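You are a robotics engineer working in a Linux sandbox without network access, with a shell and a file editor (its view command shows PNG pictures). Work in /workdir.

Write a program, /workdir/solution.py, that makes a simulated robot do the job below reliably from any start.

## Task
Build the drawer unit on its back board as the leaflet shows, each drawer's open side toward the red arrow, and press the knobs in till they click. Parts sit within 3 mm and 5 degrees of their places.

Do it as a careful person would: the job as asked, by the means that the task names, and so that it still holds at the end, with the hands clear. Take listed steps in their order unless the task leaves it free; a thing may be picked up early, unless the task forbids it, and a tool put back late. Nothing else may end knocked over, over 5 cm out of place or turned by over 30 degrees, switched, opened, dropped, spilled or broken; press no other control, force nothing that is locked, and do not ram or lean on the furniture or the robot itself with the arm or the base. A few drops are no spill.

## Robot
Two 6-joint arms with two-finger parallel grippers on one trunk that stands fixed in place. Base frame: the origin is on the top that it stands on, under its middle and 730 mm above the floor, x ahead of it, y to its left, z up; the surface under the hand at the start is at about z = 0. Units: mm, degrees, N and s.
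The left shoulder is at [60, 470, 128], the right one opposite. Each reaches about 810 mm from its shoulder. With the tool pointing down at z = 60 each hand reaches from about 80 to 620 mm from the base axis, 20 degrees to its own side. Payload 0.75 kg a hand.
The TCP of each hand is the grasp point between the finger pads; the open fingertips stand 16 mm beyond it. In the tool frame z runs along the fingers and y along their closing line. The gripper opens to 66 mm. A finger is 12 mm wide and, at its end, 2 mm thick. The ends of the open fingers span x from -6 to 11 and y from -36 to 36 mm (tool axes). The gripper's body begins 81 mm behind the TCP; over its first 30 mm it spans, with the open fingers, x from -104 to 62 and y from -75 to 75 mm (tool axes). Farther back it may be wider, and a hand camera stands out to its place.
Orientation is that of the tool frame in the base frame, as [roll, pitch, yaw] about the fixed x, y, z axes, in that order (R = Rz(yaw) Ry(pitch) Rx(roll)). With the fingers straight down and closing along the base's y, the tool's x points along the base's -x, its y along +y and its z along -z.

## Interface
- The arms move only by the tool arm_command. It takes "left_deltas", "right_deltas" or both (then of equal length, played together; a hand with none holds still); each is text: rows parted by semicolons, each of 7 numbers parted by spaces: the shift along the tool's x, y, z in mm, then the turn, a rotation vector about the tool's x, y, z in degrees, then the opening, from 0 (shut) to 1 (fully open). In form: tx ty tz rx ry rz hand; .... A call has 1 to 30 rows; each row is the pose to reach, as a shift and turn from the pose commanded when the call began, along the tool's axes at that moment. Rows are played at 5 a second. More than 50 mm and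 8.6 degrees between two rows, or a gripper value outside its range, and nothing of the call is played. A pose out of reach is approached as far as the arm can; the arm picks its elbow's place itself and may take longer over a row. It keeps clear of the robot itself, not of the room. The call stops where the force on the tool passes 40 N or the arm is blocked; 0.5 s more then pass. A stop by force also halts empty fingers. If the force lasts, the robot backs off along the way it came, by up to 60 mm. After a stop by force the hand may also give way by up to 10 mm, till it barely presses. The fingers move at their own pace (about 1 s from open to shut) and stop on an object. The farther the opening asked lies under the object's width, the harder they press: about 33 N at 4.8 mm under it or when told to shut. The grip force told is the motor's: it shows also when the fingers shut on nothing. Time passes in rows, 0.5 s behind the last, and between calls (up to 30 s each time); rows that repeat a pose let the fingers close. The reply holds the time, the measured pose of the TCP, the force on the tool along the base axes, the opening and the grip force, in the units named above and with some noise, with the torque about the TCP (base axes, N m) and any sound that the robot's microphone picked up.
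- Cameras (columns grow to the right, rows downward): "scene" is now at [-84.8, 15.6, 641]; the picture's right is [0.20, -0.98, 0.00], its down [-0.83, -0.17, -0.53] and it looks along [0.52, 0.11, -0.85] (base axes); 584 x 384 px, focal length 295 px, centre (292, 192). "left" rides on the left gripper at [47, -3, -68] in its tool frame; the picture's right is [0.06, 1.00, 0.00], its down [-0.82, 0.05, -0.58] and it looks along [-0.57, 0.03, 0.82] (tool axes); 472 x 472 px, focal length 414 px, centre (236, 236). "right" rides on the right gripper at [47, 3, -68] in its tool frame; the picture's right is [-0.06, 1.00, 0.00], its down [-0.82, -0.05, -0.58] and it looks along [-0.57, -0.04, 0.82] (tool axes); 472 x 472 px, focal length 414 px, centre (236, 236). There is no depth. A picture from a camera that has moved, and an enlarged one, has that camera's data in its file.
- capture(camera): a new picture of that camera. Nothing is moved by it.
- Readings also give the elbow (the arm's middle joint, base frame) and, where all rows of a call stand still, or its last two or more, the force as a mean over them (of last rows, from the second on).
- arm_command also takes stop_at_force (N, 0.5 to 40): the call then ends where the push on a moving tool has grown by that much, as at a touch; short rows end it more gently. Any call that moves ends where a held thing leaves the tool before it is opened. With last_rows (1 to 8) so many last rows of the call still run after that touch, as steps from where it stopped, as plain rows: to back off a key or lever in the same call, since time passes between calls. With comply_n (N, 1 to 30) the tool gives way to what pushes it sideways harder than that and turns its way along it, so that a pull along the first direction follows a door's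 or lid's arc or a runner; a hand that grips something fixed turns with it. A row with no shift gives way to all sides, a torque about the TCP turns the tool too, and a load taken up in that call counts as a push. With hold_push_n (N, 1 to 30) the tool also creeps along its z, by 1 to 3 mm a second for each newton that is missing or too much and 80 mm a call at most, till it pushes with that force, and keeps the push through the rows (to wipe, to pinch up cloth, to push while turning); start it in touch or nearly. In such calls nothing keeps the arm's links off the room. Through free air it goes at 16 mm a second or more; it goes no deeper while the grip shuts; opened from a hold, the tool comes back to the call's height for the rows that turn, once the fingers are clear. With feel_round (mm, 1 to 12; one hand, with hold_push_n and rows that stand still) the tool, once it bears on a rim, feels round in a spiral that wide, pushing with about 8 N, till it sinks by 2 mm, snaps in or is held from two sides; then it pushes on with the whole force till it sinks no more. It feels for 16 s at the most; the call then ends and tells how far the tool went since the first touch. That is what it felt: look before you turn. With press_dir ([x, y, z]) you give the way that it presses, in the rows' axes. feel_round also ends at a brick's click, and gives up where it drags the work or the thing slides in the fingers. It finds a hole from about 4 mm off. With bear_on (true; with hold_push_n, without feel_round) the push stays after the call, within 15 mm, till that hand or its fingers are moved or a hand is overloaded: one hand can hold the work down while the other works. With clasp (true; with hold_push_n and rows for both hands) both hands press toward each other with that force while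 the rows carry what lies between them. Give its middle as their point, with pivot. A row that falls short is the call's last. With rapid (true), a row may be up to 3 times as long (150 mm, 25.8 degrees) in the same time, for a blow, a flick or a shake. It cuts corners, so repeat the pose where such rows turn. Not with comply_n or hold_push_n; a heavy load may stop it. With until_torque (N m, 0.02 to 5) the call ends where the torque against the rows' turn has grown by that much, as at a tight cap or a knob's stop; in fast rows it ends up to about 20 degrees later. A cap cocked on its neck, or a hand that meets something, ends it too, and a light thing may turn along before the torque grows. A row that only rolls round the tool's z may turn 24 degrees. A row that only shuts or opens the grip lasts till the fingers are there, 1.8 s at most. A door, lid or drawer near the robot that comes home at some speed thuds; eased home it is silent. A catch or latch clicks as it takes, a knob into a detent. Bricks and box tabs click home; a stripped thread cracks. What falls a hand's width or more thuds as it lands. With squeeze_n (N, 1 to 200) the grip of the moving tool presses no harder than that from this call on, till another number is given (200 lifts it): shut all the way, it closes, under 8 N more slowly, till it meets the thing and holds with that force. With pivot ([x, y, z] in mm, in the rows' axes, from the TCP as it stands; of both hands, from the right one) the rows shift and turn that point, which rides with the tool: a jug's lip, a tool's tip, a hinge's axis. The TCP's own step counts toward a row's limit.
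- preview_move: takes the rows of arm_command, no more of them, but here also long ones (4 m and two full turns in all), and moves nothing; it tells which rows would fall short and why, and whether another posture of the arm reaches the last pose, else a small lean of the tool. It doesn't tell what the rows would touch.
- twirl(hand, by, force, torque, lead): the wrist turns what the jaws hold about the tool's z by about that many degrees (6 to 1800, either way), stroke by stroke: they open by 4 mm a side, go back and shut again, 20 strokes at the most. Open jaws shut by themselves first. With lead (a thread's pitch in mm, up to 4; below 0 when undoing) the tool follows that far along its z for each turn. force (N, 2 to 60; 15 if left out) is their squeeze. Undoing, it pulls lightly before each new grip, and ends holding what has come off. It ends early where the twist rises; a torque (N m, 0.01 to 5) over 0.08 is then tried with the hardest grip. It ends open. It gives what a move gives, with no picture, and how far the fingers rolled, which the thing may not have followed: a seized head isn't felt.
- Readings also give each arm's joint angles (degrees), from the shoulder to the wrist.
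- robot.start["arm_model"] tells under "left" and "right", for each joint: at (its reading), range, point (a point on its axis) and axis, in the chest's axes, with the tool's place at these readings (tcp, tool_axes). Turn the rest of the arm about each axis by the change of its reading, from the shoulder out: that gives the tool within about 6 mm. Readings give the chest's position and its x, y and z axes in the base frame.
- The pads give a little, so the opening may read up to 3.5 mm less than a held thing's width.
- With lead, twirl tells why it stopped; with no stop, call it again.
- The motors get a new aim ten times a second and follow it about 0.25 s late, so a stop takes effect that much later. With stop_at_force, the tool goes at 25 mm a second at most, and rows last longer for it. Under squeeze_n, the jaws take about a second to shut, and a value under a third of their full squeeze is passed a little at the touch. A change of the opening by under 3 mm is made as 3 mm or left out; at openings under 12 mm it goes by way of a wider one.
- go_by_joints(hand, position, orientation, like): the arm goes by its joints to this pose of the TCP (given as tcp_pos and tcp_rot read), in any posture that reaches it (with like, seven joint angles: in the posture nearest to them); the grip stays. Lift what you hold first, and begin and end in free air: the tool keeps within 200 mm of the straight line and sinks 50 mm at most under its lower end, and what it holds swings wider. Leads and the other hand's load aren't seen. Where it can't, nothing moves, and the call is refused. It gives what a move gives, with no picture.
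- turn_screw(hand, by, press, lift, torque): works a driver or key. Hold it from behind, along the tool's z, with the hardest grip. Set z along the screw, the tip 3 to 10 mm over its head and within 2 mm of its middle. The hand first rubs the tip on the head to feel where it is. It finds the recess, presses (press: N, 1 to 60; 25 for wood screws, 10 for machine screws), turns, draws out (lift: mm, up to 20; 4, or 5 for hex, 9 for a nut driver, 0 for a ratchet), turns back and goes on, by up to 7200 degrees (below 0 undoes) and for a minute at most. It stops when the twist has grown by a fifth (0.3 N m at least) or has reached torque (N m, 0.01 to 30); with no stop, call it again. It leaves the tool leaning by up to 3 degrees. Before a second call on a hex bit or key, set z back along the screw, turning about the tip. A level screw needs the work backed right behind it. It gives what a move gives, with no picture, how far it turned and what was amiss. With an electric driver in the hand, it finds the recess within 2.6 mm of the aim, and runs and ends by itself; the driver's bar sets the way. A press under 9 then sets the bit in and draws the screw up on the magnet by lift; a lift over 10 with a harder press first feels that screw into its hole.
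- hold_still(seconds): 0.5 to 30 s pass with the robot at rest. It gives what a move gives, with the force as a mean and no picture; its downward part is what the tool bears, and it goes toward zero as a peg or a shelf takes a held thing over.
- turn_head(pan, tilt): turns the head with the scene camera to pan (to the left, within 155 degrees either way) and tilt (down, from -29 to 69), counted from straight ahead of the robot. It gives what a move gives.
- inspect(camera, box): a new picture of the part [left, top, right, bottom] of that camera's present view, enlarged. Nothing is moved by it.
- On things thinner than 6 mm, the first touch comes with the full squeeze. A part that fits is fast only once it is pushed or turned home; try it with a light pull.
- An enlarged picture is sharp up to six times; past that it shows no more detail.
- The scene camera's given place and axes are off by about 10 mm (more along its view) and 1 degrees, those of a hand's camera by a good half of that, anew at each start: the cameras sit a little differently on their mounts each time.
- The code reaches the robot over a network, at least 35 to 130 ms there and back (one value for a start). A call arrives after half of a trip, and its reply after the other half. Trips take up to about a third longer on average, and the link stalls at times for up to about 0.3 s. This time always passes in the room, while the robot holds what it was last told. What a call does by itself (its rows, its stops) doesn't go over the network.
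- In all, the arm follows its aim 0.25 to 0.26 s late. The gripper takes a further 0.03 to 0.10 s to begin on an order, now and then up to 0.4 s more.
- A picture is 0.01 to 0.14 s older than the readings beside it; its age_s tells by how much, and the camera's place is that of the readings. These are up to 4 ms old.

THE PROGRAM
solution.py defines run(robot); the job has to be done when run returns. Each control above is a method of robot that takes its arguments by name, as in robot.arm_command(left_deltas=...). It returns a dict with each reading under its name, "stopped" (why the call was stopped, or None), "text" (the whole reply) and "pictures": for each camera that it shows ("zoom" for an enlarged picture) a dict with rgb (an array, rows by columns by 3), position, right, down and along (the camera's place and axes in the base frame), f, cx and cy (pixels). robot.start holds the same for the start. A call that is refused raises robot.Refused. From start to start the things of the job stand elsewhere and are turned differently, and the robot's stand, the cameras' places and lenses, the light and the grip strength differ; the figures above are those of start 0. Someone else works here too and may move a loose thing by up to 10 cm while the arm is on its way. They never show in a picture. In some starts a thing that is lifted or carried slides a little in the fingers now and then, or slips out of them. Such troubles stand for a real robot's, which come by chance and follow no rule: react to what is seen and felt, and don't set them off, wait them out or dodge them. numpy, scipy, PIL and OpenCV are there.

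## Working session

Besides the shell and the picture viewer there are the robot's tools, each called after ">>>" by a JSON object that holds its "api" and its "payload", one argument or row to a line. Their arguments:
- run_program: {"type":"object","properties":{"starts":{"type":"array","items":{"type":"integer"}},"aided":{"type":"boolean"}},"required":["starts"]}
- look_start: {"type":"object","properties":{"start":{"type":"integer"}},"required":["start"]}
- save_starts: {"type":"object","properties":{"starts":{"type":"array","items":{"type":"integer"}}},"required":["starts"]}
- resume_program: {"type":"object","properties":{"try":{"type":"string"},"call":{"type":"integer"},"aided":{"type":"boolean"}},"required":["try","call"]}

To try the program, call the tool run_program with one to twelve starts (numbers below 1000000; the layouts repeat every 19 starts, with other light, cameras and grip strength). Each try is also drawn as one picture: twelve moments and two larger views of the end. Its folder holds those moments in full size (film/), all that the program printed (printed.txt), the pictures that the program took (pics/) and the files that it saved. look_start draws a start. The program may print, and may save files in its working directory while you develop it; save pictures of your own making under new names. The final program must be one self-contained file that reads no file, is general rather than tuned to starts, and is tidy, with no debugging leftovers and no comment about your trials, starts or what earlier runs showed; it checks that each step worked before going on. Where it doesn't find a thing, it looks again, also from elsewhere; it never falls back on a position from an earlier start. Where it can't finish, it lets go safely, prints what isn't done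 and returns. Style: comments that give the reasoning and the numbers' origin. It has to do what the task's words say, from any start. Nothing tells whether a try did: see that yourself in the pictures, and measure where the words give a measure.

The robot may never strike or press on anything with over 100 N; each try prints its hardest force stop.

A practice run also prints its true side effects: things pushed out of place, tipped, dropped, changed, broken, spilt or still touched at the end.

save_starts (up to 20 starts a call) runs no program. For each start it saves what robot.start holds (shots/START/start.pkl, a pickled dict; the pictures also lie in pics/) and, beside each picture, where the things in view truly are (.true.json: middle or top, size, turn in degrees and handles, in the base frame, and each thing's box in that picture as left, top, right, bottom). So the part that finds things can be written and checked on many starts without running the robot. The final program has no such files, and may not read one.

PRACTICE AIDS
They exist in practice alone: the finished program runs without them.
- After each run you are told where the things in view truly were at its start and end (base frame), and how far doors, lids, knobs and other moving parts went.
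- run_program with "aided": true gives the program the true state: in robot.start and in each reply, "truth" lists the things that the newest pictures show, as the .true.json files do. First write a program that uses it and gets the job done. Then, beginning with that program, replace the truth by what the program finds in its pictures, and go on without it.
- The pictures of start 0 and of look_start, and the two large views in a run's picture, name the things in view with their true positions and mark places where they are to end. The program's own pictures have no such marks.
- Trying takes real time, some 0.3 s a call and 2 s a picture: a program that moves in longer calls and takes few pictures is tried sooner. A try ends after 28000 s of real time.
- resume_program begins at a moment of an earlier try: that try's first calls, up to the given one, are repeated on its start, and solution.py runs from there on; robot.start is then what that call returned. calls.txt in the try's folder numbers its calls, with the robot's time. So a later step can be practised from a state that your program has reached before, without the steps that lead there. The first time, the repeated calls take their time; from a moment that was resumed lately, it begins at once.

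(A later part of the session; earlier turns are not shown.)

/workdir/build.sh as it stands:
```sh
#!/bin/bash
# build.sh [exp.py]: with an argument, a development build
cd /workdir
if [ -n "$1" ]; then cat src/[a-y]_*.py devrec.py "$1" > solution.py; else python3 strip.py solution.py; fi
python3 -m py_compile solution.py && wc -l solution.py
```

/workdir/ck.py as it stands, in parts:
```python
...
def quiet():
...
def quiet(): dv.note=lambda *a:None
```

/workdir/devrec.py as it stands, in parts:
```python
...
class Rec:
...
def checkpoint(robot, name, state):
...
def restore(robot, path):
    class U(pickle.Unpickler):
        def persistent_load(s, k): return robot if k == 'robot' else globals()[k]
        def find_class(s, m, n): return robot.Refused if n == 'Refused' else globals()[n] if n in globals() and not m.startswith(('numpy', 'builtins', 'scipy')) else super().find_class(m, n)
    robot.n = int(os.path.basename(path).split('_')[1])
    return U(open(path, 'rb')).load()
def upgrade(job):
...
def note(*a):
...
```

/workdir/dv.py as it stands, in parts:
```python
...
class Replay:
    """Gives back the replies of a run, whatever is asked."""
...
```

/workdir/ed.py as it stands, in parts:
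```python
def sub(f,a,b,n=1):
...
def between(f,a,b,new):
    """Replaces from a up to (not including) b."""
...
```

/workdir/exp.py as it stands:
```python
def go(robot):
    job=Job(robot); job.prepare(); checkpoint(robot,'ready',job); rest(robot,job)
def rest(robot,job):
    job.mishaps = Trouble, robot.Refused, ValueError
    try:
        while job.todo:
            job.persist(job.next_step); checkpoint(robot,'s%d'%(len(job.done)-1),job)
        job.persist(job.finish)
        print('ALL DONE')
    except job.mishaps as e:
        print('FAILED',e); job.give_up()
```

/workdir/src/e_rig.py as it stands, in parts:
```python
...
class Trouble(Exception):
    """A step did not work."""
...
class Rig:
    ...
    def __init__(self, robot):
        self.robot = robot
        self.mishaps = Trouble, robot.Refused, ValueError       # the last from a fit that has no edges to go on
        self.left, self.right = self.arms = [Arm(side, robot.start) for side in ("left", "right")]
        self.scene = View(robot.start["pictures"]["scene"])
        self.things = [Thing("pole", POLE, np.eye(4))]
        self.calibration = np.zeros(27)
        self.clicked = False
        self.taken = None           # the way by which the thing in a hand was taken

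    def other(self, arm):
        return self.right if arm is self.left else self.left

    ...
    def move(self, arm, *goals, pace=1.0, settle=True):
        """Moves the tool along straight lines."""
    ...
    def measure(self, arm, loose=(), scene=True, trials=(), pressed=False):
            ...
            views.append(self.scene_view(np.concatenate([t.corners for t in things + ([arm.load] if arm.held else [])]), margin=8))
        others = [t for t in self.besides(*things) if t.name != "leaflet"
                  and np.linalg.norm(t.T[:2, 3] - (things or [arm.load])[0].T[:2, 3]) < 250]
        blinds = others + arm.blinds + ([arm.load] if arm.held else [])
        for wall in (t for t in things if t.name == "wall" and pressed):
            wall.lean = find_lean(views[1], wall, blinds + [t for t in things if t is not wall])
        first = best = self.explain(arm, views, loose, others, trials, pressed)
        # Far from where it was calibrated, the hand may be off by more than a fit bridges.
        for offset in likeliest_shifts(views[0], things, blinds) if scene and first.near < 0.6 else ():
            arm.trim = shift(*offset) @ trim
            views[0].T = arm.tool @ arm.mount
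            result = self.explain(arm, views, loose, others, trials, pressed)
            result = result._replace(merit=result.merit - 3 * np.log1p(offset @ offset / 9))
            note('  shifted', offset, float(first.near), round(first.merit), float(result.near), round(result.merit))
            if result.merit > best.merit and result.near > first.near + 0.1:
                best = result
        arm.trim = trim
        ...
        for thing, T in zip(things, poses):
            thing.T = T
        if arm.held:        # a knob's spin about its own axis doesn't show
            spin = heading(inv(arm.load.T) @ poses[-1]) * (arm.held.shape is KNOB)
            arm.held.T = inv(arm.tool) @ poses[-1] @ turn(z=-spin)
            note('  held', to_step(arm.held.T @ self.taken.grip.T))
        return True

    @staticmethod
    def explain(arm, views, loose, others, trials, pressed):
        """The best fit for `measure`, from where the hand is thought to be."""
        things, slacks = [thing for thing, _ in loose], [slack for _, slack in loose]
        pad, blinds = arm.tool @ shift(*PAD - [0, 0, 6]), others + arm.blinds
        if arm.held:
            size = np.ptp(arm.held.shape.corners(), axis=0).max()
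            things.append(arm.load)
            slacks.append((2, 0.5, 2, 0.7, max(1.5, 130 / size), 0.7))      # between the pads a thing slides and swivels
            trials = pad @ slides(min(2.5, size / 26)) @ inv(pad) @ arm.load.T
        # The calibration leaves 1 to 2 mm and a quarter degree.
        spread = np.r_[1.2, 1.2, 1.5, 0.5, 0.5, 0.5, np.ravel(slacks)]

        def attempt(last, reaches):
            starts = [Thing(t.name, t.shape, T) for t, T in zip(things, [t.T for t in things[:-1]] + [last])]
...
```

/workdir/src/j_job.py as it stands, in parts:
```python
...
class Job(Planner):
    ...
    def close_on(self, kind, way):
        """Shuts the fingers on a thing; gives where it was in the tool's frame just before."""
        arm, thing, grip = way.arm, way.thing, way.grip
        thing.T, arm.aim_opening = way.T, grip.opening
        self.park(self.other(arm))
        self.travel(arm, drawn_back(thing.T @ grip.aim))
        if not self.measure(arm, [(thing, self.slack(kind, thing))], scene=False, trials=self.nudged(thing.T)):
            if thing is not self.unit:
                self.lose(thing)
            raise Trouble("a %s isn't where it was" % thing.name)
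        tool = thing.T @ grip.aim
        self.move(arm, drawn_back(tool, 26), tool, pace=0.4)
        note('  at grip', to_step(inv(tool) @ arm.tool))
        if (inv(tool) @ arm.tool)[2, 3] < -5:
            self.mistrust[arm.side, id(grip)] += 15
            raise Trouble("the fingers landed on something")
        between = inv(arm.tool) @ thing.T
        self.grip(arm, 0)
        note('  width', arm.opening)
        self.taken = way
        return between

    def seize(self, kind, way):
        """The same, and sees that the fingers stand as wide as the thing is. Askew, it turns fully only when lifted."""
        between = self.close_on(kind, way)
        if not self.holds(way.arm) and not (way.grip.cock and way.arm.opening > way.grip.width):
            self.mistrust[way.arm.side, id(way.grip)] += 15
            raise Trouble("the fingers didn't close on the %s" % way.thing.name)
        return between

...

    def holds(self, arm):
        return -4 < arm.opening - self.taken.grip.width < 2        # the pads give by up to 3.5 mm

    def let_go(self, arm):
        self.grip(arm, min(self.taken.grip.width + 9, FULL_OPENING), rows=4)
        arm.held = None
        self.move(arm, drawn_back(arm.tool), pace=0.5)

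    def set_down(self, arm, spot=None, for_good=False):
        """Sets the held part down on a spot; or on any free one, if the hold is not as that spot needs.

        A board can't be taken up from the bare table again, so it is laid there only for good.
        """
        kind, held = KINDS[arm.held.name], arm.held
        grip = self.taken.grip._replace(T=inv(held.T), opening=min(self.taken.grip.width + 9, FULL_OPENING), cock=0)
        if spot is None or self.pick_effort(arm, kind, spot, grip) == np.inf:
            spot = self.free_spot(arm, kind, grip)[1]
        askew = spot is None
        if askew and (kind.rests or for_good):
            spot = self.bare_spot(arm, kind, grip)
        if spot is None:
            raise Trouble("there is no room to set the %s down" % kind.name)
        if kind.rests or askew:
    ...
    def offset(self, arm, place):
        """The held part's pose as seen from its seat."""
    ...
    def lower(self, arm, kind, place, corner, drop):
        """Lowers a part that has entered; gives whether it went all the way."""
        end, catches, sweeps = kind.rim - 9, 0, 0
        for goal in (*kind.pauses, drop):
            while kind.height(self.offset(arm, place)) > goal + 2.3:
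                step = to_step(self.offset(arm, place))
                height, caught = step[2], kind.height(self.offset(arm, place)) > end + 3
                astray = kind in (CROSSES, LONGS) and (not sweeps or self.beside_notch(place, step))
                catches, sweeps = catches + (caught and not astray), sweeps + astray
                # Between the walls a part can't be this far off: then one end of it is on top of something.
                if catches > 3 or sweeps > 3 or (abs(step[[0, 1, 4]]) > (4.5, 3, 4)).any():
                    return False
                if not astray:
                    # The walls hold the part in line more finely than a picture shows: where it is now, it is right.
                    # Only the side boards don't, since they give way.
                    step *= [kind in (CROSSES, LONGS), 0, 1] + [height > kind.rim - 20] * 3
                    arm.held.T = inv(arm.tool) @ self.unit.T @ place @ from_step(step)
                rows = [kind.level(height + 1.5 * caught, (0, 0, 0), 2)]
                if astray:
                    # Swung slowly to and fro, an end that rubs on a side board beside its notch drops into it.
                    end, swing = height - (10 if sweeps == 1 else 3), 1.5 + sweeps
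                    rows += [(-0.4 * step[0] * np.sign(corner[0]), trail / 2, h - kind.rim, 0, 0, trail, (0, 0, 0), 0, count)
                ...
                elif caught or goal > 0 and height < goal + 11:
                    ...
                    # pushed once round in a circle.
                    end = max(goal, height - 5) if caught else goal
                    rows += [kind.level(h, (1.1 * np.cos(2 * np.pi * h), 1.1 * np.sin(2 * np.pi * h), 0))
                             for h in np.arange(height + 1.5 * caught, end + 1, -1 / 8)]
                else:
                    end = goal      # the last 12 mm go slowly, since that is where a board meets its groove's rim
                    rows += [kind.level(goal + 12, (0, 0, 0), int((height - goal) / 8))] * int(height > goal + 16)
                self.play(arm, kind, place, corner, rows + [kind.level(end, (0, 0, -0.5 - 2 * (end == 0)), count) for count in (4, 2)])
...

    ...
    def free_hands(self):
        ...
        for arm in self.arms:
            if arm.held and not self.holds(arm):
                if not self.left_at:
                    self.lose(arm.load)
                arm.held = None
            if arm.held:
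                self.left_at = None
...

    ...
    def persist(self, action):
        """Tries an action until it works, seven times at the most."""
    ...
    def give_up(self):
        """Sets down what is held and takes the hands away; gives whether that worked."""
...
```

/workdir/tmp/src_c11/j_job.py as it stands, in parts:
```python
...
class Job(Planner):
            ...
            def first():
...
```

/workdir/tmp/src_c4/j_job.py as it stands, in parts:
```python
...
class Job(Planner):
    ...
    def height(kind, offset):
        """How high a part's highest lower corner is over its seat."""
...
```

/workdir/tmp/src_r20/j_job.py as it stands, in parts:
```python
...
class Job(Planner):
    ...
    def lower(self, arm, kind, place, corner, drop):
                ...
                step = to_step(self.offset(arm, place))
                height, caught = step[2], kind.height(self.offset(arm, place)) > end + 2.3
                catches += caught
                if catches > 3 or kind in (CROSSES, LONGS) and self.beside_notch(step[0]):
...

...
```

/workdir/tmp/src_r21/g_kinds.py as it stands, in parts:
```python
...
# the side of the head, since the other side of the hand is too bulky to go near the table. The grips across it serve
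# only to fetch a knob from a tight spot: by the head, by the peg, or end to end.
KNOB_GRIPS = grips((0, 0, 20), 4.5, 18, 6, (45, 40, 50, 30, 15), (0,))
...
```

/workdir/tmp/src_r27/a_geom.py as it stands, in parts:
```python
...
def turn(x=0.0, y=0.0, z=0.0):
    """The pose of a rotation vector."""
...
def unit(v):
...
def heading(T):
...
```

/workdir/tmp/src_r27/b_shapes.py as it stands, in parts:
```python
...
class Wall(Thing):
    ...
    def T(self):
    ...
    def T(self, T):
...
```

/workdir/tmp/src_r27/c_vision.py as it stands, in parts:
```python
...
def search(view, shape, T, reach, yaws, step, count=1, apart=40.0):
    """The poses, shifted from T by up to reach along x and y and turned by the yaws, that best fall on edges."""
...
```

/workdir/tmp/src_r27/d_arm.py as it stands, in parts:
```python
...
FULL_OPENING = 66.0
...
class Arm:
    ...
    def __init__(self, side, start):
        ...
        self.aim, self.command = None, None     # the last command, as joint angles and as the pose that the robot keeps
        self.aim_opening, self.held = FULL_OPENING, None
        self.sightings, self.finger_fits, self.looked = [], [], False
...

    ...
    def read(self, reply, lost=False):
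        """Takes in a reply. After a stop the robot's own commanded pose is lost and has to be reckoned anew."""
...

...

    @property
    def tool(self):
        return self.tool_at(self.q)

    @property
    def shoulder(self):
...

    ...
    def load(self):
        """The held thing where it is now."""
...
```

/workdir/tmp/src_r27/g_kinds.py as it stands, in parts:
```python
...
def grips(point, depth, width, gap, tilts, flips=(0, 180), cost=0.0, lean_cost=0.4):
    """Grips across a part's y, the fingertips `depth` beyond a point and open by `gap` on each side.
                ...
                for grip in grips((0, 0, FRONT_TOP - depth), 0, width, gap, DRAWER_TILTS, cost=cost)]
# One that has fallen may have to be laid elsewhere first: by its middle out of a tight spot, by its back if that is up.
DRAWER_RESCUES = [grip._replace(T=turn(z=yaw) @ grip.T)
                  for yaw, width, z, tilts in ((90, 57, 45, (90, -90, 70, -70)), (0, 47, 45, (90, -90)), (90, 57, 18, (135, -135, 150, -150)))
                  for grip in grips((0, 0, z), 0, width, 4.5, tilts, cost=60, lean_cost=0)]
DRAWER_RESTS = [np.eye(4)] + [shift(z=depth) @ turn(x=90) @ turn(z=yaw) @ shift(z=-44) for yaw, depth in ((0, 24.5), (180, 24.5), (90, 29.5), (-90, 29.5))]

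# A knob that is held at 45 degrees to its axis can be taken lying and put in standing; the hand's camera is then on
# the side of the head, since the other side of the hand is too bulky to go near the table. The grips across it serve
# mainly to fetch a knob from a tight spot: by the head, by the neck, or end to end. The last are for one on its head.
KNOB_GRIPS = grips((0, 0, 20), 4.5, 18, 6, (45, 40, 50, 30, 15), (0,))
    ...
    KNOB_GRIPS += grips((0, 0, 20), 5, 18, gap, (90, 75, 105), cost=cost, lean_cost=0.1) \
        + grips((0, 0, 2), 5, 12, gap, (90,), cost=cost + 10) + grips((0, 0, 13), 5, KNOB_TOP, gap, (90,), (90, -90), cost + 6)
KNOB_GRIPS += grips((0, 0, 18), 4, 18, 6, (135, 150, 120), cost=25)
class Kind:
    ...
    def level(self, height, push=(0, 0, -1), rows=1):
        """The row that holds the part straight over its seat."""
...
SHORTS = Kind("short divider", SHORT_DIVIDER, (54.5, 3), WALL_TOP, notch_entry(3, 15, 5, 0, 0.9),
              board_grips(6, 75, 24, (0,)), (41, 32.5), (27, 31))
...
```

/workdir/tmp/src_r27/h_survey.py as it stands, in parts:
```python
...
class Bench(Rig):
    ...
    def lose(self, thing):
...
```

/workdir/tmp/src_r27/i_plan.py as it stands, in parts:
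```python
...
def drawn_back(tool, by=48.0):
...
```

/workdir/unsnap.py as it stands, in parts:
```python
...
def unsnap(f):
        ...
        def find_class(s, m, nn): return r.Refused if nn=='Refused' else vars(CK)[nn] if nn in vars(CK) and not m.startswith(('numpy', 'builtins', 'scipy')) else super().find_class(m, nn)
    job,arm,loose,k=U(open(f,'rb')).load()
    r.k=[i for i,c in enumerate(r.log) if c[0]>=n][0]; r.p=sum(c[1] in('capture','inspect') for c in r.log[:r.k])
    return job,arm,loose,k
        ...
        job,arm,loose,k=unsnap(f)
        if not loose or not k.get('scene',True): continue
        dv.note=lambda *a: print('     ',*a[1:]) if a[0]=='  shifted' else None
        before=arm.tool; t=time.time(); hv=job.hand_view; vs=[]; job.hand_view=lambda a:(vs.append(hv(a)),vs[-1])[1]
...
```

```bash
cd /workdir; export OMP_NUM_THREADS=1 OPENBLAS_NUM_THREADS=1; python3 - <<'EOF'
from ed import *
sub('e_rig.py',"if scene and first.near < 0.6 else ():","if first.near < (0.6 if scene else 0.7) else ():")
sub('e_rig.py',"""        self.mishaps = Trouble, robot.Refused, ValueError       # the last from a fit that has no edges to go on
""","")
sub('e_rig.py',"""    def other(self, arm):""","""    @property
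    def mishaps(self):
        return Trouble, self.robot.Refused, ValueError          # the last from a fit that has no edges to go on

    def other(self, arm):""")
sub('d_arm.py',"self.aim_opening, self.held = FULL_OPENING, None","self.aim_opening, self.held, self.span = FULL_OPENING, None, 0.0        # span: the held thing's width at the pads")
sub('j_job.py',"        self.taken = way\n        return between","        self.taken, arm.span = way, grip.width\n        return between")
sub('j_job.py',"""            self.mistrust[way.arm.side, id(way.grip)] += 15
            raise Trouble("the fingers didn't close""","""            self.mistrust[way.arm.side, id(way.grip)] += 15
            self.let_go(way.arm, way.grip.opening)
            raise Trouble("the fingers didn't close""")
between('j_job.py',"    def holds(self, arm):","        arm.held = None\n        self.move(arm, drawn_back(arm.tool), pace=0.5)",'''    @staticmethod
    def holds(arm):
        return -4 < arm.opening - arm.span < 2        # the pads give by up to 3.5 mm

    def let_go(self, arm, opening=0.0):
        self.grip(arm, min(max(opening, arm.span + 9), FULL_OPENING), rows=4)
''')
sub('j_job.py',"opening=min(self.taken.grip.width + 9, FULL_OPENING), cock=0)","opening=min(arm.span + 9, FULL_OPENING), cock=0)")
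sub('j_job.py',"""            if arm.held and not self.holds(arm):
                if not self.left_at:
                    self.lose(arm.load)
                arm.held = None
""","""            if arm.held and not self.holds(arm) and not self.left_at:
                self.grip(arm, 0)
                if arm.opening > 3.5:       # the pads have only slid to where it is thinner
                    arm.span = arm.opening + 1
                else:
                    self.lose(arm.load)
            if not self.holds(arm):
                arm.held = None
""")
between('g_kinds.py',"# One that has fallen may have to be laid","DRAWER_RESTS",'''# One that has fallen may have to be laid elsewhere first: by its middle out of a tight spot, by its back if that is up.
# Across its open side only the upper wall bears, so there the pads stay near that wall.
DRAWER_RESCUES = [grip._replace(T=turn(z=yaw) @ grip.T)
                  for yaw, width, z, depth, tilts in ((90, 57, 45, 0, (90, -90, 70, -70)), (0, 47, 45, -18, (90, -90)),
                                                      (90, 57, 18, 0, (135, -135, 150, -150)))
                  for grip in grips((0, 0, z), depth, width, 4.5, tilts, cost=60, lean_cost=0)]
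''')
sub('g_kinds.py',"grips((0, 0, 2), 5, 12, gap, (90,), cost=cost + 10)","grips((0, 0, 0), 5, 9, gap + 1, (90,), cost=cost + 10)")
sub('g_kinds.py',"by the head, by the neck, or end to end","by the head, by the peg, or end to end")
EOF
sed -i '/job.mishaps = /d' exp.py
python3 - <<'EOF'
s=open('unsnap.py').read()
s=s.replace("        if not loose or not k.get('scene',True): continue\n","        if not loose: continue\n")
s=s.replace("    job,arm,loose,k=U(open(f,'rb')).load()\n","    job,arm,loose,k=U(open(f,'rb')).load(); job.__dict__.pop('mishaps',0)\n")
open('unsnap.py','w').write(s)
s=open('devrec.py').read()
s=s.replace("    return U(open(path, 'rb')).load()","    job = U(open(path, 'rb')).load(); job.__dict__.pop('mishaps', 0)\n    for a in job.arms: a.__dict__.setdefault('span', 0.0)\n    return job")
open('devrec.py','w').write(s)
EOF
python3 unsnap.py tmp/snaps/027_start74_{359,372,385,411}.pkl tmp/snaps/027_start60_{520,529}.pkl; awk '/checkpoint s4 /,/checkpoint s5 /' runs/027_start69/notes.txt | grep -E "insert|off|FAULT|played|approach|plan|seat" | cut -c1-150
```

```text
      [ 1 -2 -2] 0.14814814814814814 -52 0.15384615384615385 -53
      [ 0 -5  5] 0.14814814814814814 -52 0.13414634146341464 -59
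      [ 2  1 -8] 0.14814814814814814 -52 0.13268608414239483 -56
027_start74_359.pkl False [0.21 0.27 0.35] 1.6s
      [ 4 -5  4] 0.3842364532019704 -18 0.9321266968325792 27
      [  5 -10   5] 0.3842364532019704 -18 0.9318181818181818 23
      [ 3 -1  4] 0.3842364532019704 -18 0.9321266968325792 28
027_start74_372.pkl True [ 3.02 -0.46  3.96] 0.9s
      [ 4 -5  4] 0.413953488372093 -18 0.9333333333333333 25
      [ 5 -9  4] 0.413953488372093 -18 0.9289099526066351 23
      [3 0 3] 0.413953488372093 -18 0.9333333333333333 28
027_start74_385.pkl True [2.82 0.3  3.78] 0.9s
      [ 4 -6  4] 0.5734597156398105 -7 0.9436619718309859 26
      [  5 -10   4] 0.5734597156398105 -7 0.9433962264150944 24
      [ 3 -1  3] 0.5734597156398105 -7 0.9481132075471698 30
027_start74_411.pkl True [ 2.97 -0.44  3.72] 0.9s
      [-6  2  3] 0.5128205128205128 -18 0.9213973799126638 27
      [-6 -5  4] 0.5128205128205128 -18 0.9170305676855895 24
      [ -6 -10   5] 0.5128205128205128 -18 0.9126637554585153 21
027_start60_520.pkl True [-6.41  2.71  2.59] 1.1s
      [-5  1  3] 0.5701754385964912 -13 0.9098712446351931 27
      [-6  5  2] 0.5701754385964912 -13 0.9094827586206896 25
      [-6 -5  4] 0.5701754385964912 -13 0.9098712446351931 24
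027_start60_529.pkl True [-5.17  1.55  2.61] 1.1s
plan short divider None 10.37 ('left', array([248.  , 483.79,   8.  ]), 0, 6, False) t 318.70 call 198
insert short divider [(3, 31), (3, 31), (3, 31), (3, 31)] t 335.50
  approach [-1.71  1.8  22.42]
  approach [ 0.99 -0.35  4.18]
  approach [0.13 0.85 2.9 ]
  played [  0.18   0.32  75.44 -12.6    5.02   0.28] [ 8.3 -9.4  1.8]
  off [ -0.03   1.43  75.01 -12.87   5.07  -0.11]
  played [-0.92  0.09 63.88 -0.3   0.24 -0.01] [ 3.7 -2.4  4.8]
  off [-1.26  1.09 62.82 -0.38  0.78  0.4 ]
  played [ 0.58 -0.97 40.5  -0.16 -0.22 -0.1 ] [-1.8 -1.   6.8]
  off [-0.65  1.51 40.43 -0.15 -0.11  0.04]
  played [ 0.46  1.6  35.89  0.37 -0.22 -0.13] [-0.1 -0.4 21.7]
  off [-0.27  1.58 36.22 -0.08  0.1  -0.03]
  played [-0.26  1.24 36.51  0.52 -0.13  0.01] [ 3.8 -0.4 19.9]
  off [-0.38  1.79 36.1   0.07  0.3  -0.02]
  played [ 0.41  1.48 36.26  0.55 -0.2   0.01] [ 1.5 -1.1 19.4]
  off [-0.53  1.81 36.19  0.44  0.69  0.04]
  played [ 0.17  1.66 36.34  0.58 -0.07 -0.04] [ 2.7 -1.  17.6]
  off [-0.55  1.83 36.25  1.17  0.85  0.04]
insert short divider [(2, 27), (2, 27), (2, 27), (2, 27)] t 419.80
  approach [-0.46 -0.98 24.89]
  approach [ 2.18 -1.08  6.27]
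  approach [ 0.68 -0.71  4.88]
  played [ -0.53   1.55  76.84 -12.07   4.9    0.53] [ 8.5 -7.6  2.7]
  off [ -0.25   2.27  76.87 -12.44   4.99  -0.07]
  played [ 0.18  0.48 66.57  0.19 -0.01 -0.1 ] [ 0.8 -0.9  4.8]
  off [-0.78  0.78 66.78  0.51  0.85  0.21]
  played [ 0.21 -0.27 42.15  0.24 -0.03 -0.01] [ 0.2 -0.7  7.2]
  off [-0.62  1.54 41.44 -0.13  0.06  0.03]
  played [ 0.73  1.84 36.08  0.58 -0.24 -0.06] [ 4.6 -1.  20.2]
  off [-0.55  1.72 36.28  0.02  0.44 -0.02]
  played [ 0.54  1.27 36.55  0.44 -0.19 -0.15] [-0.4  1.5 19. ]
  off [-0.55  1.82 36.1   0.28  0.74 -0.01]
  played [ 0.39  1.55 36.08  0.59 -0.23 -0.05] [-0.4  2.  16.3]
  off [-0.34  1.68 36.36  1.2   0.79 -0.04]
  played [ 0.06  1.83 36.36  0.67 -0.12  0.12] [ 2.1  2.4 15.5]
  off [-0.92  1.98 36.21  1.48  0.9   0.06]
insert short divider [(3, 27), (3, 27), (3, 27), (3, 27)] t 503.70
  approach [ 2.3   0.49 24.11]
  approach [ 1.8  -1.68  6.29]
  approach [ 0.02 -1.19  5.3 ]
  approach [ 1.1  -2.37  5.81]
  approach [ 0.68 -1.    3.67]
  played [-0.07 -1.35 76.93 12.37  4.79 -0.32] [-6.   6.9 -4.3]
  off [ 0.34  0.64 77.01 12.35  4.68 -0.17]
  played [ 0.2  -0.58 67.65 -0.12 -0.13  0.14] [-0.2 -0.8  5.9]
  off [-0.67  1.51 67.5  -0.17  0.61  0.14]
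  played [ 0.46 -0.71 42.52  0.22 -0.29  0.02] [-0.3  1.2  6.2]
  off [-0.35  1.66 42.26 -0.12 -0.03 -0.01]
  played [ 0.75  1.6  36.33  0.47 -0.23 -0.16] [ 3.6  1.8 17. ]
  off [-0.47  1.68 36.08 -0.    0.88 -0.01]
  played [ 0.54  1.08 36.17  0.39 -0.22  0.08] [ 0.9  0.1 17.4]
  off [-0.73  1.79 35.86  0.19  0.98  0.09]
  played [ 0.14  0.65 36.06  0.39 -0.06 -0.03] [ 0.4  1.7 12.1]
  off [-0.98  1.78 35.55  0.61  1.1   0.03]
  played [-0.12  1.4  35.32  0.51  0.02 -0.08] [ 1.6  2.1 11.3]
  off [-4.11  2.56 33.98  1.55  2.19  0.53]
insert short divider [(0, 27), (0, 27), (0, 27), (0, 27)] t 608.60
  approach [-0.04 -1.1  23.9 ]
  approach [ 2.29 -0.71  8.29]
  approach [ 1.4  -2.93  7.58]
  approach [ 2.32 -1.53  7.2 ]
  approach [ 0.77 -3.37  6.56]
  played [ 0.47  0.07 77.84 12.48  4.71 -0.53] [-6.1  7.3 -2.8]
  off [ 1.22  2.07 78.03 12.66  4.38 -0.23]
  played [-0.85  0.86 68.33  0.53 -0.22  0.05] [ 1.9  1.3 10.1]
  off [ 3.84  1.41 68.84 -0.35 -4.34 -0.18]
  FAULT 1 0.80
insert short divider [(2, 27), (2, 27), (2, 27), (2, 27)] t 653.00
  approach [-0.42 -1.74 25.96]
  approach [ 1.19 -1.53  6.46]
  approach [ 1.1  -1.74  5.17]
  approach [ 0.08 -0.05  4.41]
  played [  0.49   0.81  77.15 -12.34   5.11   0.35] [10.  -8.2  3.7]
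  off [  0.98   1.24  76.56 -13.07   5.05  -0.34]
  played [ 0.62  0.09 64.16 -0.05 -0.05 -0.16] [ 3.4 -5.1  5.1]
  off [-0.44  0.6  63.98  0.28  1.02  0.24]
  played [ 0.97 -0.76 42.18  0.08 -0.01 -0.14] [-0.5 -0.6  7.1]
  off [ 0.66  1.13 41.92 -0.05  0.11  0.02]
  played [ 0.33  0.4  33.01  0.16 -0.12 -0.01] [0.8 0.3 5.7]
  off [ 0.98  0.9  33.17  0.41  0.41  0.01]
  played [-0.38 -0.33 26.97  0.05  0.02 -0.08] [-1.   1.2  2.9]
  off [ 0.77  1.   26.84  0.32  0.58 -0.03]
  seat True [ 0.47  0.18  0.53 -0.1  -0.18  0.02] False
```

```bash
cd /workdir; python3 - <<'EOF'
import glob,re,numpy as np
for f in sorted(glob.glob('runs/02[3467]_start*/notes.txt')):
    cur=None; out=[]
    for l in open(f):
        if l.startswith('insert'):
            cur=[] if 'short' in l else None
            if cur is not None: out.append(cur)
        elif l.startswith(('plan','checkpoint')): cur=None
        elif cur is not None and l.startswith('  off'):
            v=[float(x) for x in re.findall(r'-?\d+\.\d*',l)]; cur.append(v)
    for a in out:
        s=[v for v in a if 33.8<v[2]<39]
        if s or len(a)>5: print(f[5:16],' '.join('(%.1f %.1f %.1f)'%tuple(v[:3]) for v in a[2:]))
    print(f[5:16],len(out),[tuple(np.round(a[-1][:2],1).tolist()) for a in out if a and a[-1][2]<33.8]) if 0 else 0
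EOF
```

```text
023_start46 (0.7 -0.2 37.5) (-0.0 -0.6 29.4)
023_start48 (-0.5 -0.5 38.3) (-3.5 -0.2 31.6)
024_start3/ (2.2 0.5 41.8) (1.4 0.3 38.9) (2.2 0.6 31.7) (2.2 0.5 28.9)
026_start49 (0.4 -0.1 38.6) (-0.2 0.5 29.3)
026_start49 (0.7 -0.6 39.0) (1.3 -0.7 36.4) (1.1 -0.7 31.2)
026_start50 (0.2 0.3 40.9) (-0.3 -0.8 37.0) (0.4 -0.8 32.0) (0.1 -0.4 25.9)
026_start53 (1.6 0.2 41.6) (0.9 0.8 33.9) (0.5 0.6 24.4)
026_start53 (-0.5 0.6 62.2) (-2.1 0.4 43.5) (-0.9 0.9 39.9) (0.9 0.0 36.6) (-0.3 0.4 31.8)
026_start54 (0.3 -0.4 38.8) (0.8 -0.1 30.8)
027_start56 (-0.1 0.1 40.2) (0.7 0.6 36.5) (-0.4 0.5 30.8)
027_start60 (4.9 0.4 38.3)
027_start60 (-0.3 0.7 41.5) (0.7 -0.6 36.6) (0.4 -1.1 36.3) (0.5 -1.2 36.4) (1.1 -0.1 32.7) (-0.6 0.3 30.5)
027_start69 (-0.7 1.5 40.4) (-0.3 1.6 36.2) (-0.4 1.8 36.1) (-0.5 1.8 36.2) (-0.6 1.8 36.2)
027_start69 (-0.6 1.5 41.4) (-0.6 1.7 36.3) (-0.6 1.8 36.1) (-0.3 1.7 36.4) (-0.9 2.0 36.2)
027_start69 (-0.3 1.7 42.3) (-0.5 1.7 36.1) (-0.7 1.8 35.9) (-1.0 1.8 35.5) (-4.1 2.6 34.0)
```

```bash
cd /workdir; python3 - <<'EOF'
from ed import *
sub('j_job.py',"kind.height(self.offset(arm, place)) > end + 3\n","kind.height(self.offset(arm, place)) > end + 2.3\n")
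sub('j_job.py',"                rows = [kind.level(height + 1.5 * caught, (0, 0, 0), 2)]\n","""                # Each further catch is met from higher up, and with a harder push where that leans no side board.
                again = caught * max(0, catches - 1)
                start, push = height + 1.5 * caught + 0.7 * again, 1.1 + 0.4 * again * (kind is SHORTS)
                rows = [kind.level(start, (0, 0, 0), 2)]
""")
between('j_job.py',"                    rows += [kind.level(h, (1.1 * np.cos(","                else:\n                    end = goal ","""                    rows += [kind.level(h, (push * np.cos(2 * np.pi * h), push * np.sin(2 * np.pi * h), 0))
                             for h in np.arange(start, end + 1, -1 / 8)]
""")
EOF
cat > exp_res.py <<'EOF'
CASES = [('027_start69', 's4', 1), ('027_start60', 's11', 1), ('027_start74', 's17', 2), ('026_start54', 's12', 1)]
def go(robot):
    import glob, re
    best = []
    for run, name, steps in CASES:
        t = [float(l.split()[-1]) for l in open('/workdir/runs/%s/notes.txt' % run) if l.startswith('checkpoint %s ' % name)][0]
        best.append((abs(t - robot.start['t']), glob.glob('/workdir/runs/%s/ck_*_%s.pkl' % (run, name))[0], steps))
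    _, path, steps = min(best); note(path, _)
    job = restore(robot, path)
    try:
        for _ in range(steps):
            if job.todo:
                job.persist(job.next_step); checkpoint(robot, 's%d' % (len(job.done) - 1), job)
        if not job.todo: job.persist(job.finish)
        print('DONE', len(job.done))
    except job.mishaps as e:
        print('FAILED', e); job.give_up()
EOF
./build.sh exp_res.py; ls runs/027_start69/ck_*s4.pkl runs/027_start60/ck_*s11.pkl runs/027_start74/ck_*s1[678].pkl runs/026_start54/ck_*s12.pkl
```

```text
2665 solution.py
runs/026_start54/ck_609_s12.pkl
runs/027_start60/ck_600_s11.pkl
runs/027_start69/ck_198_s4.pkl
runs/027_start74/ck_699_s16.pkl
runs/027_start74/ck_740_s17.pkl
```

>>> {"api": "resume_program", "payload": {
  "try": "runs/027_start69",
  "call": 198
}}

```text
start 69: the program ran to its end; ended at 417 s after 50 calls; force stops 0; side effects: none; picture: runs/028_start69/film.png
truly, at the start (base frame, mm): grooved back board middle [270.0, 236.0, 9.0], turned 149.0 degrees; short divider middle [207.0, 485.0, 46.0], turned -90.0 degrees; short divider middle [248.0, 485.0, 46.0], turned -90.0 degrees; long divider middle [289.0, 485.0, 46.0], turned -90.0 degrees; cross board middle [330.0, 485.0, 50.0], turned -90.0 degrees; cross board middle [371.0, 485.0, 50.0], turned -90.0 degrees; side board middle [412.0, 485.0, 50.0], turned -90.0 degrees; side board middle [453.0, 485.0, 50.0], turned -90.0 degrees; pale drawer middle [30.0, 166.0, 44.0], turned -55.0 degrees; dark drawer middle [151.0, -21.0, 44.0], turned -79.0 degrees; pale drawer middle [304.0, -44.0, 44.0], turned -82.0 degrees; dark drawer middle [274.0, 39.0, 44.0], turned -85.0 degrees; pale drawer middle [389.0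, 32.0, 44.0], turned -93.0 degrees; dark drawer middle [399.0, -59.0, 44.0], turned -93.0 degrees; brass knob middle [210.0, -115.0, 23.0], turned 90.0 degrees; brass knob middle [198.0, -206.0, 9.0], turned 109.0 degrees
truly, at the end (base frame, mm): grooved back board middle [274.0, 233.0, 9.0], turned 149.0 degrees; short divider middle [207.0, 485.0, 46.0], turned -90.0 degrees; short divider middle [253.0, 260.0, 56.0], turned -121.0 degrees; long divider middle [281.0, 243.0, 56.0], turned -31.0 degrees; cross board middle [252.0, 194.0, 52.0], turned -31.0 degrees; cross board middle [310.0, 292.0, 52.0], turned 149.0 degrees; side board middle [366.0, 193.0, 52.0], turned 59.0 degrees; side board middle [195.0, 294.0, 52.0], turned -121.0 degrees; pale drawer middle [30.0, 166.0, 44.0], turned -55.0 degrees; dark drawer middle [151.0, -21.0, 44.0], turned -79.0 degrees; pale drawer middle [304.0, -44.0, 44.0], turned -82.0 degrees; dark drawer middle [274.0, 39.0, 44.0], turned -85.0 degrees; pale drawer middle [389.0, 32.0, 44.0], turned -93.0 degrees; dark drawer middle [399.0, -59.0, 44.0], turned -93.0 degrees; brass knob middle [210.0, -115.0, 23.0], turned 90.0 degrees; brass knob middle [198.0, -206.0, 9.0], turned 109.0 degrees
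DONE 6
real 180 sim 417 calls 248
```

>>> {"api": "resume_program", "payload": {
  "try": "runs/027_start60",
  "call": 600
}}

```text
start 60: the program ran to its end; ended at 1241 s after 69 calls; force stops 0; side effects: none; picture: runs/029_start60/film.png
truly, at the start (base frame, mm): grooved back board middle [317.0, 131.0, 9.0], turned -76.0 degrees; short divider middle [207.0, 385.0, 46.0], turned -90.0 degrees; short divider middle [248.0, 385.0, 46.0], turned -90.0 degrees; long divider middle [289.0, 385.0, 46.0], turned -90.0 degrees; cross board middle [330.0, 385.0, 50.0], turned -90.0 degrees; cross board middle [371.0, 385.0, 50.0], turned -90.0 degrees; side board middle [412.0, 385.0, 50.0], turned -90.0 degrees; side board middle [453.0, 385.0, 50.0], turned -90.0 degrees; pale drawer middle [111.0, 35.0, 44.0], turned -71.0 degrees; dark drawer middle [98.0, -83.0, 44.0], turned 20.0 degrees; pale drawer middle [232.0, -109.0, 44.0], turned -104.0 degrees; dark drawer middle [332.0, -86.0, 44.0], turned -108.0 degrees; pale drawer middle [420.0, -55.0, 44.0], turned -96.0 degrees; dark drawer middle [420.0, -152.0, 44.0], turned -98.0 degrees; brass knob middle [210.0, -215.0, 23.0], turned 90.0 degrees; brass knob middle [161.0, -257.0, 9.0], turned -119.0 degrees
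truly, at the end (base frame, mm): grooved back board middle [316.0, 135.0, 9.0], turned -74.0 degrees; short divider middle [295.0, 163.0, 56.0], turned 16.0 degrees; short divider middle [313.0, 101.0, 56.0], turned 16.0 degrees; cross board middle [358.0, 148.0, 52.0], turned 106.0 degrees; cross board middle [248.0, 116.0, 52.0], turned -74.0 degrees; side board middle [276.0, 227.0, 52.0], turned -164.0 degrees; side board middle [330.0, 37.0, 52.0], turned 16.0 degrees; pale drawer middle [294.0, 63.0, 62.0], turned -74.0 degrees; dark drawer middle [347.0, 78.0, 62.0], turned -74.0 degrees; pale drawer middle [329.0, 140.0, 62.0], turned -74.0 degrees; dark drawer middle [277.0, 125.0, 62.0], turned -74.0 degrees; pale drawer middle [260.0, 186.0, 62.0], turned -74.0 degrees; dark drawer middle [312.0, 202.0, 62.0], turned -74.0 degrees; brass knob middle [210.0, -215.0, 23.0], turned 90.0 degrees; brass knob middle [161.0, -257.0, 9.0], turned -119.0 degrees; brass knob middle [252.0, -259.0, 9.0], turned 134.0 degrees
DONE 13
real 213 sim 1241 calls 669
```

>>> {"api": "resume_program", "payload": {
  "try": "runs/027_start74",
  "call": 740
}}

```text
start 74: the program ran to its end; ended at 1621 s after 44 calls; force stops 0; side effects: none; picture: runs/030_start74/film.png
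truly, at the start (base frame, mm): grooved back board middle [345.0, 156.0, 9.0], turned -90.0 degrees; short divider middle [207.0, 385.0, 46.0], turned -90.0 degrees; short divider middle [248.0, 385.0, 46.0], turned -90.0 degrees; long divider middle [289.0, 385.0, 46.0], turned -90.0 degrees; cross board middle [330.0, 385.0, 50.0], turned -90.0 degrees; cross board middle [371.0, 385.0, 50.0], turned -90.0 degrees; side board middle [412.0, 385.0, 50.0], turned -90.0 degrees; side board middle [453.0, 385.0, 50.0], turned -90.0 degrees; pale drawer middle [142.0, -3.0, 44.0], turned -58.0 degrees; dark drawer middle [153.0, -123.0, 44.0], turned -68.0 degrees; pale drawer middle [284.0, -143.0, 44.0], turned -104.0 degrees; dark drawer middle [303.0, -49.0, 44.0], turned -69.0 degrees; pale drawer middle [412.0, -60.0, 44.0], turned -103.0 degrees; dark drawer middle [473.0, -143.0, 44.0], turned -91.0 degrees; brass knob middle [210.0, -215.0, 23.0], turned 90.0 degrees; brass knob middle [148.0, -289.0, 9.0], turned -173.0 degrees
truly, at the end (base frame, mm): grooved back board middle [342.0, 158.0, 9.0], turned -90.0 degrees; short divider middle [330.0, 190.0, 56.0], turned 0.0 degrees; short divider middle [330.0, 126.0, 56.0], turned 0.0 degrees; long divider middle [330.0, 158.0, 56.0], turned -90.0 degrees; cross board middle [387.0, 158.0, 52.0], turned 90.0 degrees; cross board middle [272.0, 158.0, 52.0], turned -90.0 degrees; side board middle [329.0, 257.0, 52.0], turned -180.0 degrees; side board middle [330.0, 59.0, 52.0], turned 0.0 degrees; pale drawer middle [303.0, 93.0, 62.0], turned -90.0 degrees; dark drawer middle [302.0, 157.0, 62.0], turned -90.0 degrees; pale drawer middle [302.0, 222.0, 62.0], turned -90.0 degrees; dark drawer middle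 [356.0, 222.0, 62.0], turned -89.0 degrees; pale drawer middle [357.0, 159.0, 62.0], turned -89.0 degrees; dark drawer middle [356.0, 93.0, 62.0], turned -90.0 degrees; brass knob middle [351.0, 222.0, 112.0], turned 63.0 degrees; brass knob middle [351.0, 93.0, 112.0], turned -91.0 degrees
DONE 19
real 180 sim 1618 calls 784
```

```bash
cd /workdir; for r in 28 29 30; do python3 dg.py $r; done; grep -E "off|played" runs/028_start69/notes.txt | cut -c1-120; grep -E "width|held|set down|plan" runs/029_start60/notes.txt runs/030_start74/notes.txt | cut -d: -f2 | cut -c1-150
```

```text
== 69 | Sh(l) i.......
== 60 | D(r14>) found(88.) | D(r48>) found(0.1) | D(r50) i...
== 74 | K(r20>) | K(r50) i.P
  played [  0.26   0.55  75.44 -12.47   4.91   0.24] [ 9.2 -8.3  2.6]
  off [  0.15   1.46  75.25 -12.72   5.02  -0.13]
  played [-0.7   0.44 64.48  0.    0.18 -0.26] [-0.1 -1.7  5.4]
  off [-1.16  1.46 63.63 -0.07  0.72  0.03]
  played [ 0.22 -1.48 41.12 -0.18 -0.09 -0.11] [-2.1 -0.2  7.6]
  off [-0.91  1.51 40.56 -0.25  0.07  0.07]
  played [ 0.54  1.04 35.95  0.27 -0.11 -0.23] [ 0.5 -0.5 23.3]
  off [-0.08  1.49 36.26 -0.17 -0.05 -0.01]
  played [ 0.05  1.37 36.58  0.52 -0.02 -0.12] [ 2.   1.2 20.7]
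  off [-0.03  1.68 36.32  0.1   0.33 -0.02]
  played [ 0.39  0.11 32.73  0.1  -0.07 -0.04] [-0.3  1.3  5.4]
  off [ 0.7   0.89 32.85  0.59  0.6  -0.01]
  played [-0.66 -1.03 30.16 -0.12  0.07  0.04] [-1.2  2.7  3.3]
  off [ 0.27  1.16 29.99  0.49  0.78  0.02]
plan drawer dark 226.88 ('right', array([354.2 , -62.01,  27.63]), 14, 47, array([215. , -26. ,  29.5])) t 1058.70 call 600
  width 45.90
  held [-2.03 -0.16 -1.35  0.22 -0.4   0.05]
  held [-1.01 -0.21 -1.54 -0.11 -1.2  -0.16]
  set down True False [ 0.31  2.02 -0.44  0.17 -0.2   0.22]
plan drawer dark 120.87 ('right', array([210.63, -24.05,  26.12]), 48, 51, array([180.,   0.,   0.])) t 1125.80 call 621
  width 50.40
  held [-1.53 -0.14 -1.47  0.33 -0.04  0.35]
  held [-1.35 -0.12 -1.7  -0.18 -0.99  0.17]
  set down True False [-0.38 -0.33  1.01  0.21  0.2  -0.07]
plan drawer dark 40.58 ('right', array([174.67,   1.37,   0.  ]), 50, 51, False) t 1190.30 call 641
  width 50.70
  held [ 0.71 -0.09 -0.56 -0.04  0.16 -0.36]
  held [ 0.74 -0.07 -0.65 -0.27  0.22 -0.27]
  held [ 0.75 -0.11 -0.63  0.04  0.24 -0.18]
  held [ 0.86 -0.1  -0.65  0.06 -0.31 -0.23]
  held [ 0.96 -0.09 -0.63  0.1  -0.93 -0.3 ]
  held [ 0.91 -0.17 -0.56  0.09 -0.94 -0.23]
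plan knob None 67.50 ('right', array([ 313.91, -254.84,    8.87]), 20, 9, array([215., -22.,   9.])) t 1506.80 call 740
  width 6.40
  held [0.62 0.06 1.31 0.   0.79 0.45]
  held [ 0.71 -0.04  1.27  0.    0.6   0.21]
  set down True False [-0.63  0.2   0.13 -0.12 -0.12 -0.03]
plan knob None 5.51 ('right', array([214.8 , -22.13,   9.  ]), 50, 18, False) t 1553.80 call 753
  width 16.60
  held [ 0.12 -0.02  0.56  0.01 -0.02  0.01]
  held [-0.13 -0.04  0.91  0.17 -0.05  0.14]
  held [ 0.09 -0.02  0.54 -0.   -0.07 -0.  ]
  held [ 0.04 -0.02  0.61  0.01  0.04  0.01]
  held [ 0.13 -0.03  0.49  0.02 -0.12  0.01]
```

```bash
cd /workdir; python3 - <<'EOF'
import glob,re
for f in sorted(glob.glob('runs/0[12]*_start*/notes.txt')):
    plan=None; n=0
    if re.search('02[245]|02[89]',f[5:8]): continue
    for l in open(f):
        if l.startswith('plan'): plan=l.split('(')[0]; n+=1
        if 'held thing left' in l: print(f[5:17],n,plan.strip(),re.findall(r'row \d+',l),l.split()[-3:])
EOF
```

```text
020_start20/ 3 plan cross board None 4.34 ['row 17'] ['382.90', 'call', '221']
020_start24/ 3 plan cross board None 4.45 ['row 24'] ['1072.30', 'call', '522']
021_start20/ 14 plan drawer pale 48.68 ['row 1'] ['712.60', 'call', '429']
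021_start20/ 17 plan knob None 5.91 ['row 7'] ['853.10', 'call', '510']
021_start22/ 11 plan drawer pale 41.93 ['row 7'] ['610.20', 'call', '376']
021_start24/ 3 plan cross board None 6.65 ['row 4'] ['170.10', 'call', '105']
023_start44/ 1 plan side board None 6.24 ['row 4'] ['70.40', 'call', '38']
023_start46/ 2 plan side board None 14.86 ['row 4'] ['129.60', 'call', '82']
023_start47/ 15 plan drawer pale 42.40 ['row 6'] ['945.20', 'call', '517']
026_start40/ 19 plan knob None 54.15 ['row 3'] ['1138.30', 'call', '629']
026_start40/ 21 plan knob None 2.10 ['row 3'] ['1215.50', 'call', '663']
026_start50/ 14 plan knob None 5.91 ['row 4'] ['1040.00', 'call', '584']
026_start50/ 20 plan knob None 50.78 ['row 6'] ['1415.20', 'call', '768']
026_start50/ 24 plan knob None 8.40 ['row 7'] ['1609.70', 'call', '847']
027_start60/ 8 plan drawer dark 30.88 ['row 6'] ['646.50', 'call', '385']
027_start62/ 9 plan drawer pale 18.97 ['row 3'] ['560.10', 'call', '353']
027_start69/ 20 plan knob None 2.10 ['row 3'] ['1517.30', 'call', '803']
```

```bash
cd /workdir; export OMP_NUM_THREADS=1 OPENBLAS_NUM_THREADS=1; cat > t34.py <<'EOF'
from ck import *
import re
quiet()
for run in sys.argv[1:]:
    fs=sorted(glob.glob('runs/%s/ck_*.pkl'%run)); r=Replay('runs/'+run); out=[]
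    for f in fs:
        job=restore(r,f); T=job.unit.T; out.append('%s:%.0f,%.0f,%.0f'%(f.split('_')[-1][:-4],T[0,3],T[1,3],heading(T)))
    print(run,' '.join(out))
EOF
python3 t34.py 027_start69 027_start73 027_start62 027_start56; grep -h TROUBLE runs/02[0136]_start*/notes.txt | sed -E 's/ t [0-9.]+ call [0-9]+//' | cut -c1-90 | sort | uniq -c | sort -rn | head -40
```

```text
027_start69 ready:277,246,149 s0:277,245,149 s1:275,248,150 s2:275,248,150 s3:275,248,150 s4:275,248,150 s5:304,218,150 s6:307,215,150 s7:307,215,150 s8:307,215,150 s9:307,215,150 s10:307,216,150 s11:307,215,150 s12:307,216,150 s13:307,215,150 s14:307,215,150 s15:307,215,150 s16:307,215,150 s17:308,215,150 s18:308,215,150
027_start73 ready:303,37,-87 s0:275,48,-94 s1:273,49,-93 s2:273,49,-93 s3:273,49,-93 s4:273,49,-93 s5:273,48,-93 s6:273,50,-93 s7:273,50,-93 s8:273,50,-93 s9:273,50,-93 s10:273,50,-93 s11:273,50,-93 s12:273,50,-93 s13:273,50,-93 s14:273,50,-93 s15:273,51,-93 s16:273,51,-93 s17:272,50,-92 s18:272,50,-93
027_start62 ready:206,106,-1 s0:234,139,-23 s1:234,138,-22 s2:234,138,-22 s3:234,139,-23 s4:234,139,-23 s5:233,142,-22 s6:232,144,-23 s7:233,144,-23 s8:233,144,-23 s9:232,145,-22 s10:232,145,-22 s11:232,145,-23 s12:233,145,-22 s13:233,146,-22 s14:233,146,-23 s15:233,146,-22 s16:233,146,-22 s17:233,146,-22 s18:233,145,-22
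027_start56 ready:202,167,-168 s0:242,181,170 s1:241,184,171 s2:241,184,171 s3:241,184,171 s4:241,184,171 s5:241,184,171 s6:241,184,171 s7:241,184,171 s8:241,184,171 s9:241,184,171 s10:241,184,171 s11:241,184,171 s12:241,184,171 s13:241,184,171 s14:241,184,171 s15:241,184,171 s16:241,184,171 s17:241,184,171 s18:241,184,171
     18 TROUBLE the cross board doesn't go in
     16 TROUBLE the knob can't be brought to its place
      9 TROUBLE the unit or the held part isn't where it should be
      7 TROUBLE no side board is within reach
      6 TROUBLE no knob is within reach
      6 TROUBLE no knob is to be seen
      5 TROUBLE there is no room to set the knob down
      5 TROUBLE the right hand can't reach a pose
      5 TROUBLE the left hand can't reach a pose
      5 TROUBLE no drawer is to be seen
      5 TROUBLE no cross board is to be seen
      5 TROUBLE a knob isn't where it was
      4 TROUBLE the left arm stopped: stopped in row 4 (left hand): the held thing left the tool; 
      3 TROUBLE the right arm stopped: a row was out of reach
      2 TROUBLE the short divider can't be brought to its place
      2 TROUBLE the right arm stopped: stopped in row 3 (right hand): the held thing left the tool
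      2 TROUBLE the left arm stopped: stopped in row 7 (left hand): the held thing left the tool; 
      2 TROUBLE the fingers didn't close on the knob
      1 TROUBLE the right arm stopped: stopped in row 7 (right hand): the held thing left the tool
      1 TROUBLE the right arm stopped: stopped in row 6 (right hand): the held thing left the tool
      1 TROUBLE the left arm stopped: stopped in row 6 (left hand): the held thing left the tool; 
      1 TROUBLE the left arm stopped: stopped in row 24 (left hand): the held thing left the tool;
      1 TROUBLE the left arm stopped: stopped in row 17 (left hand): the held thing left the tool;
      1 TROUBLE the left arm stopped: stopped in row 1 (left hand): the held thing left the tool; 
      1 TROUBLE the left arm has no free way
      1 TROUBLE the knob isn't in its place
      1 TROUBLE the cross board isn't in its place
```

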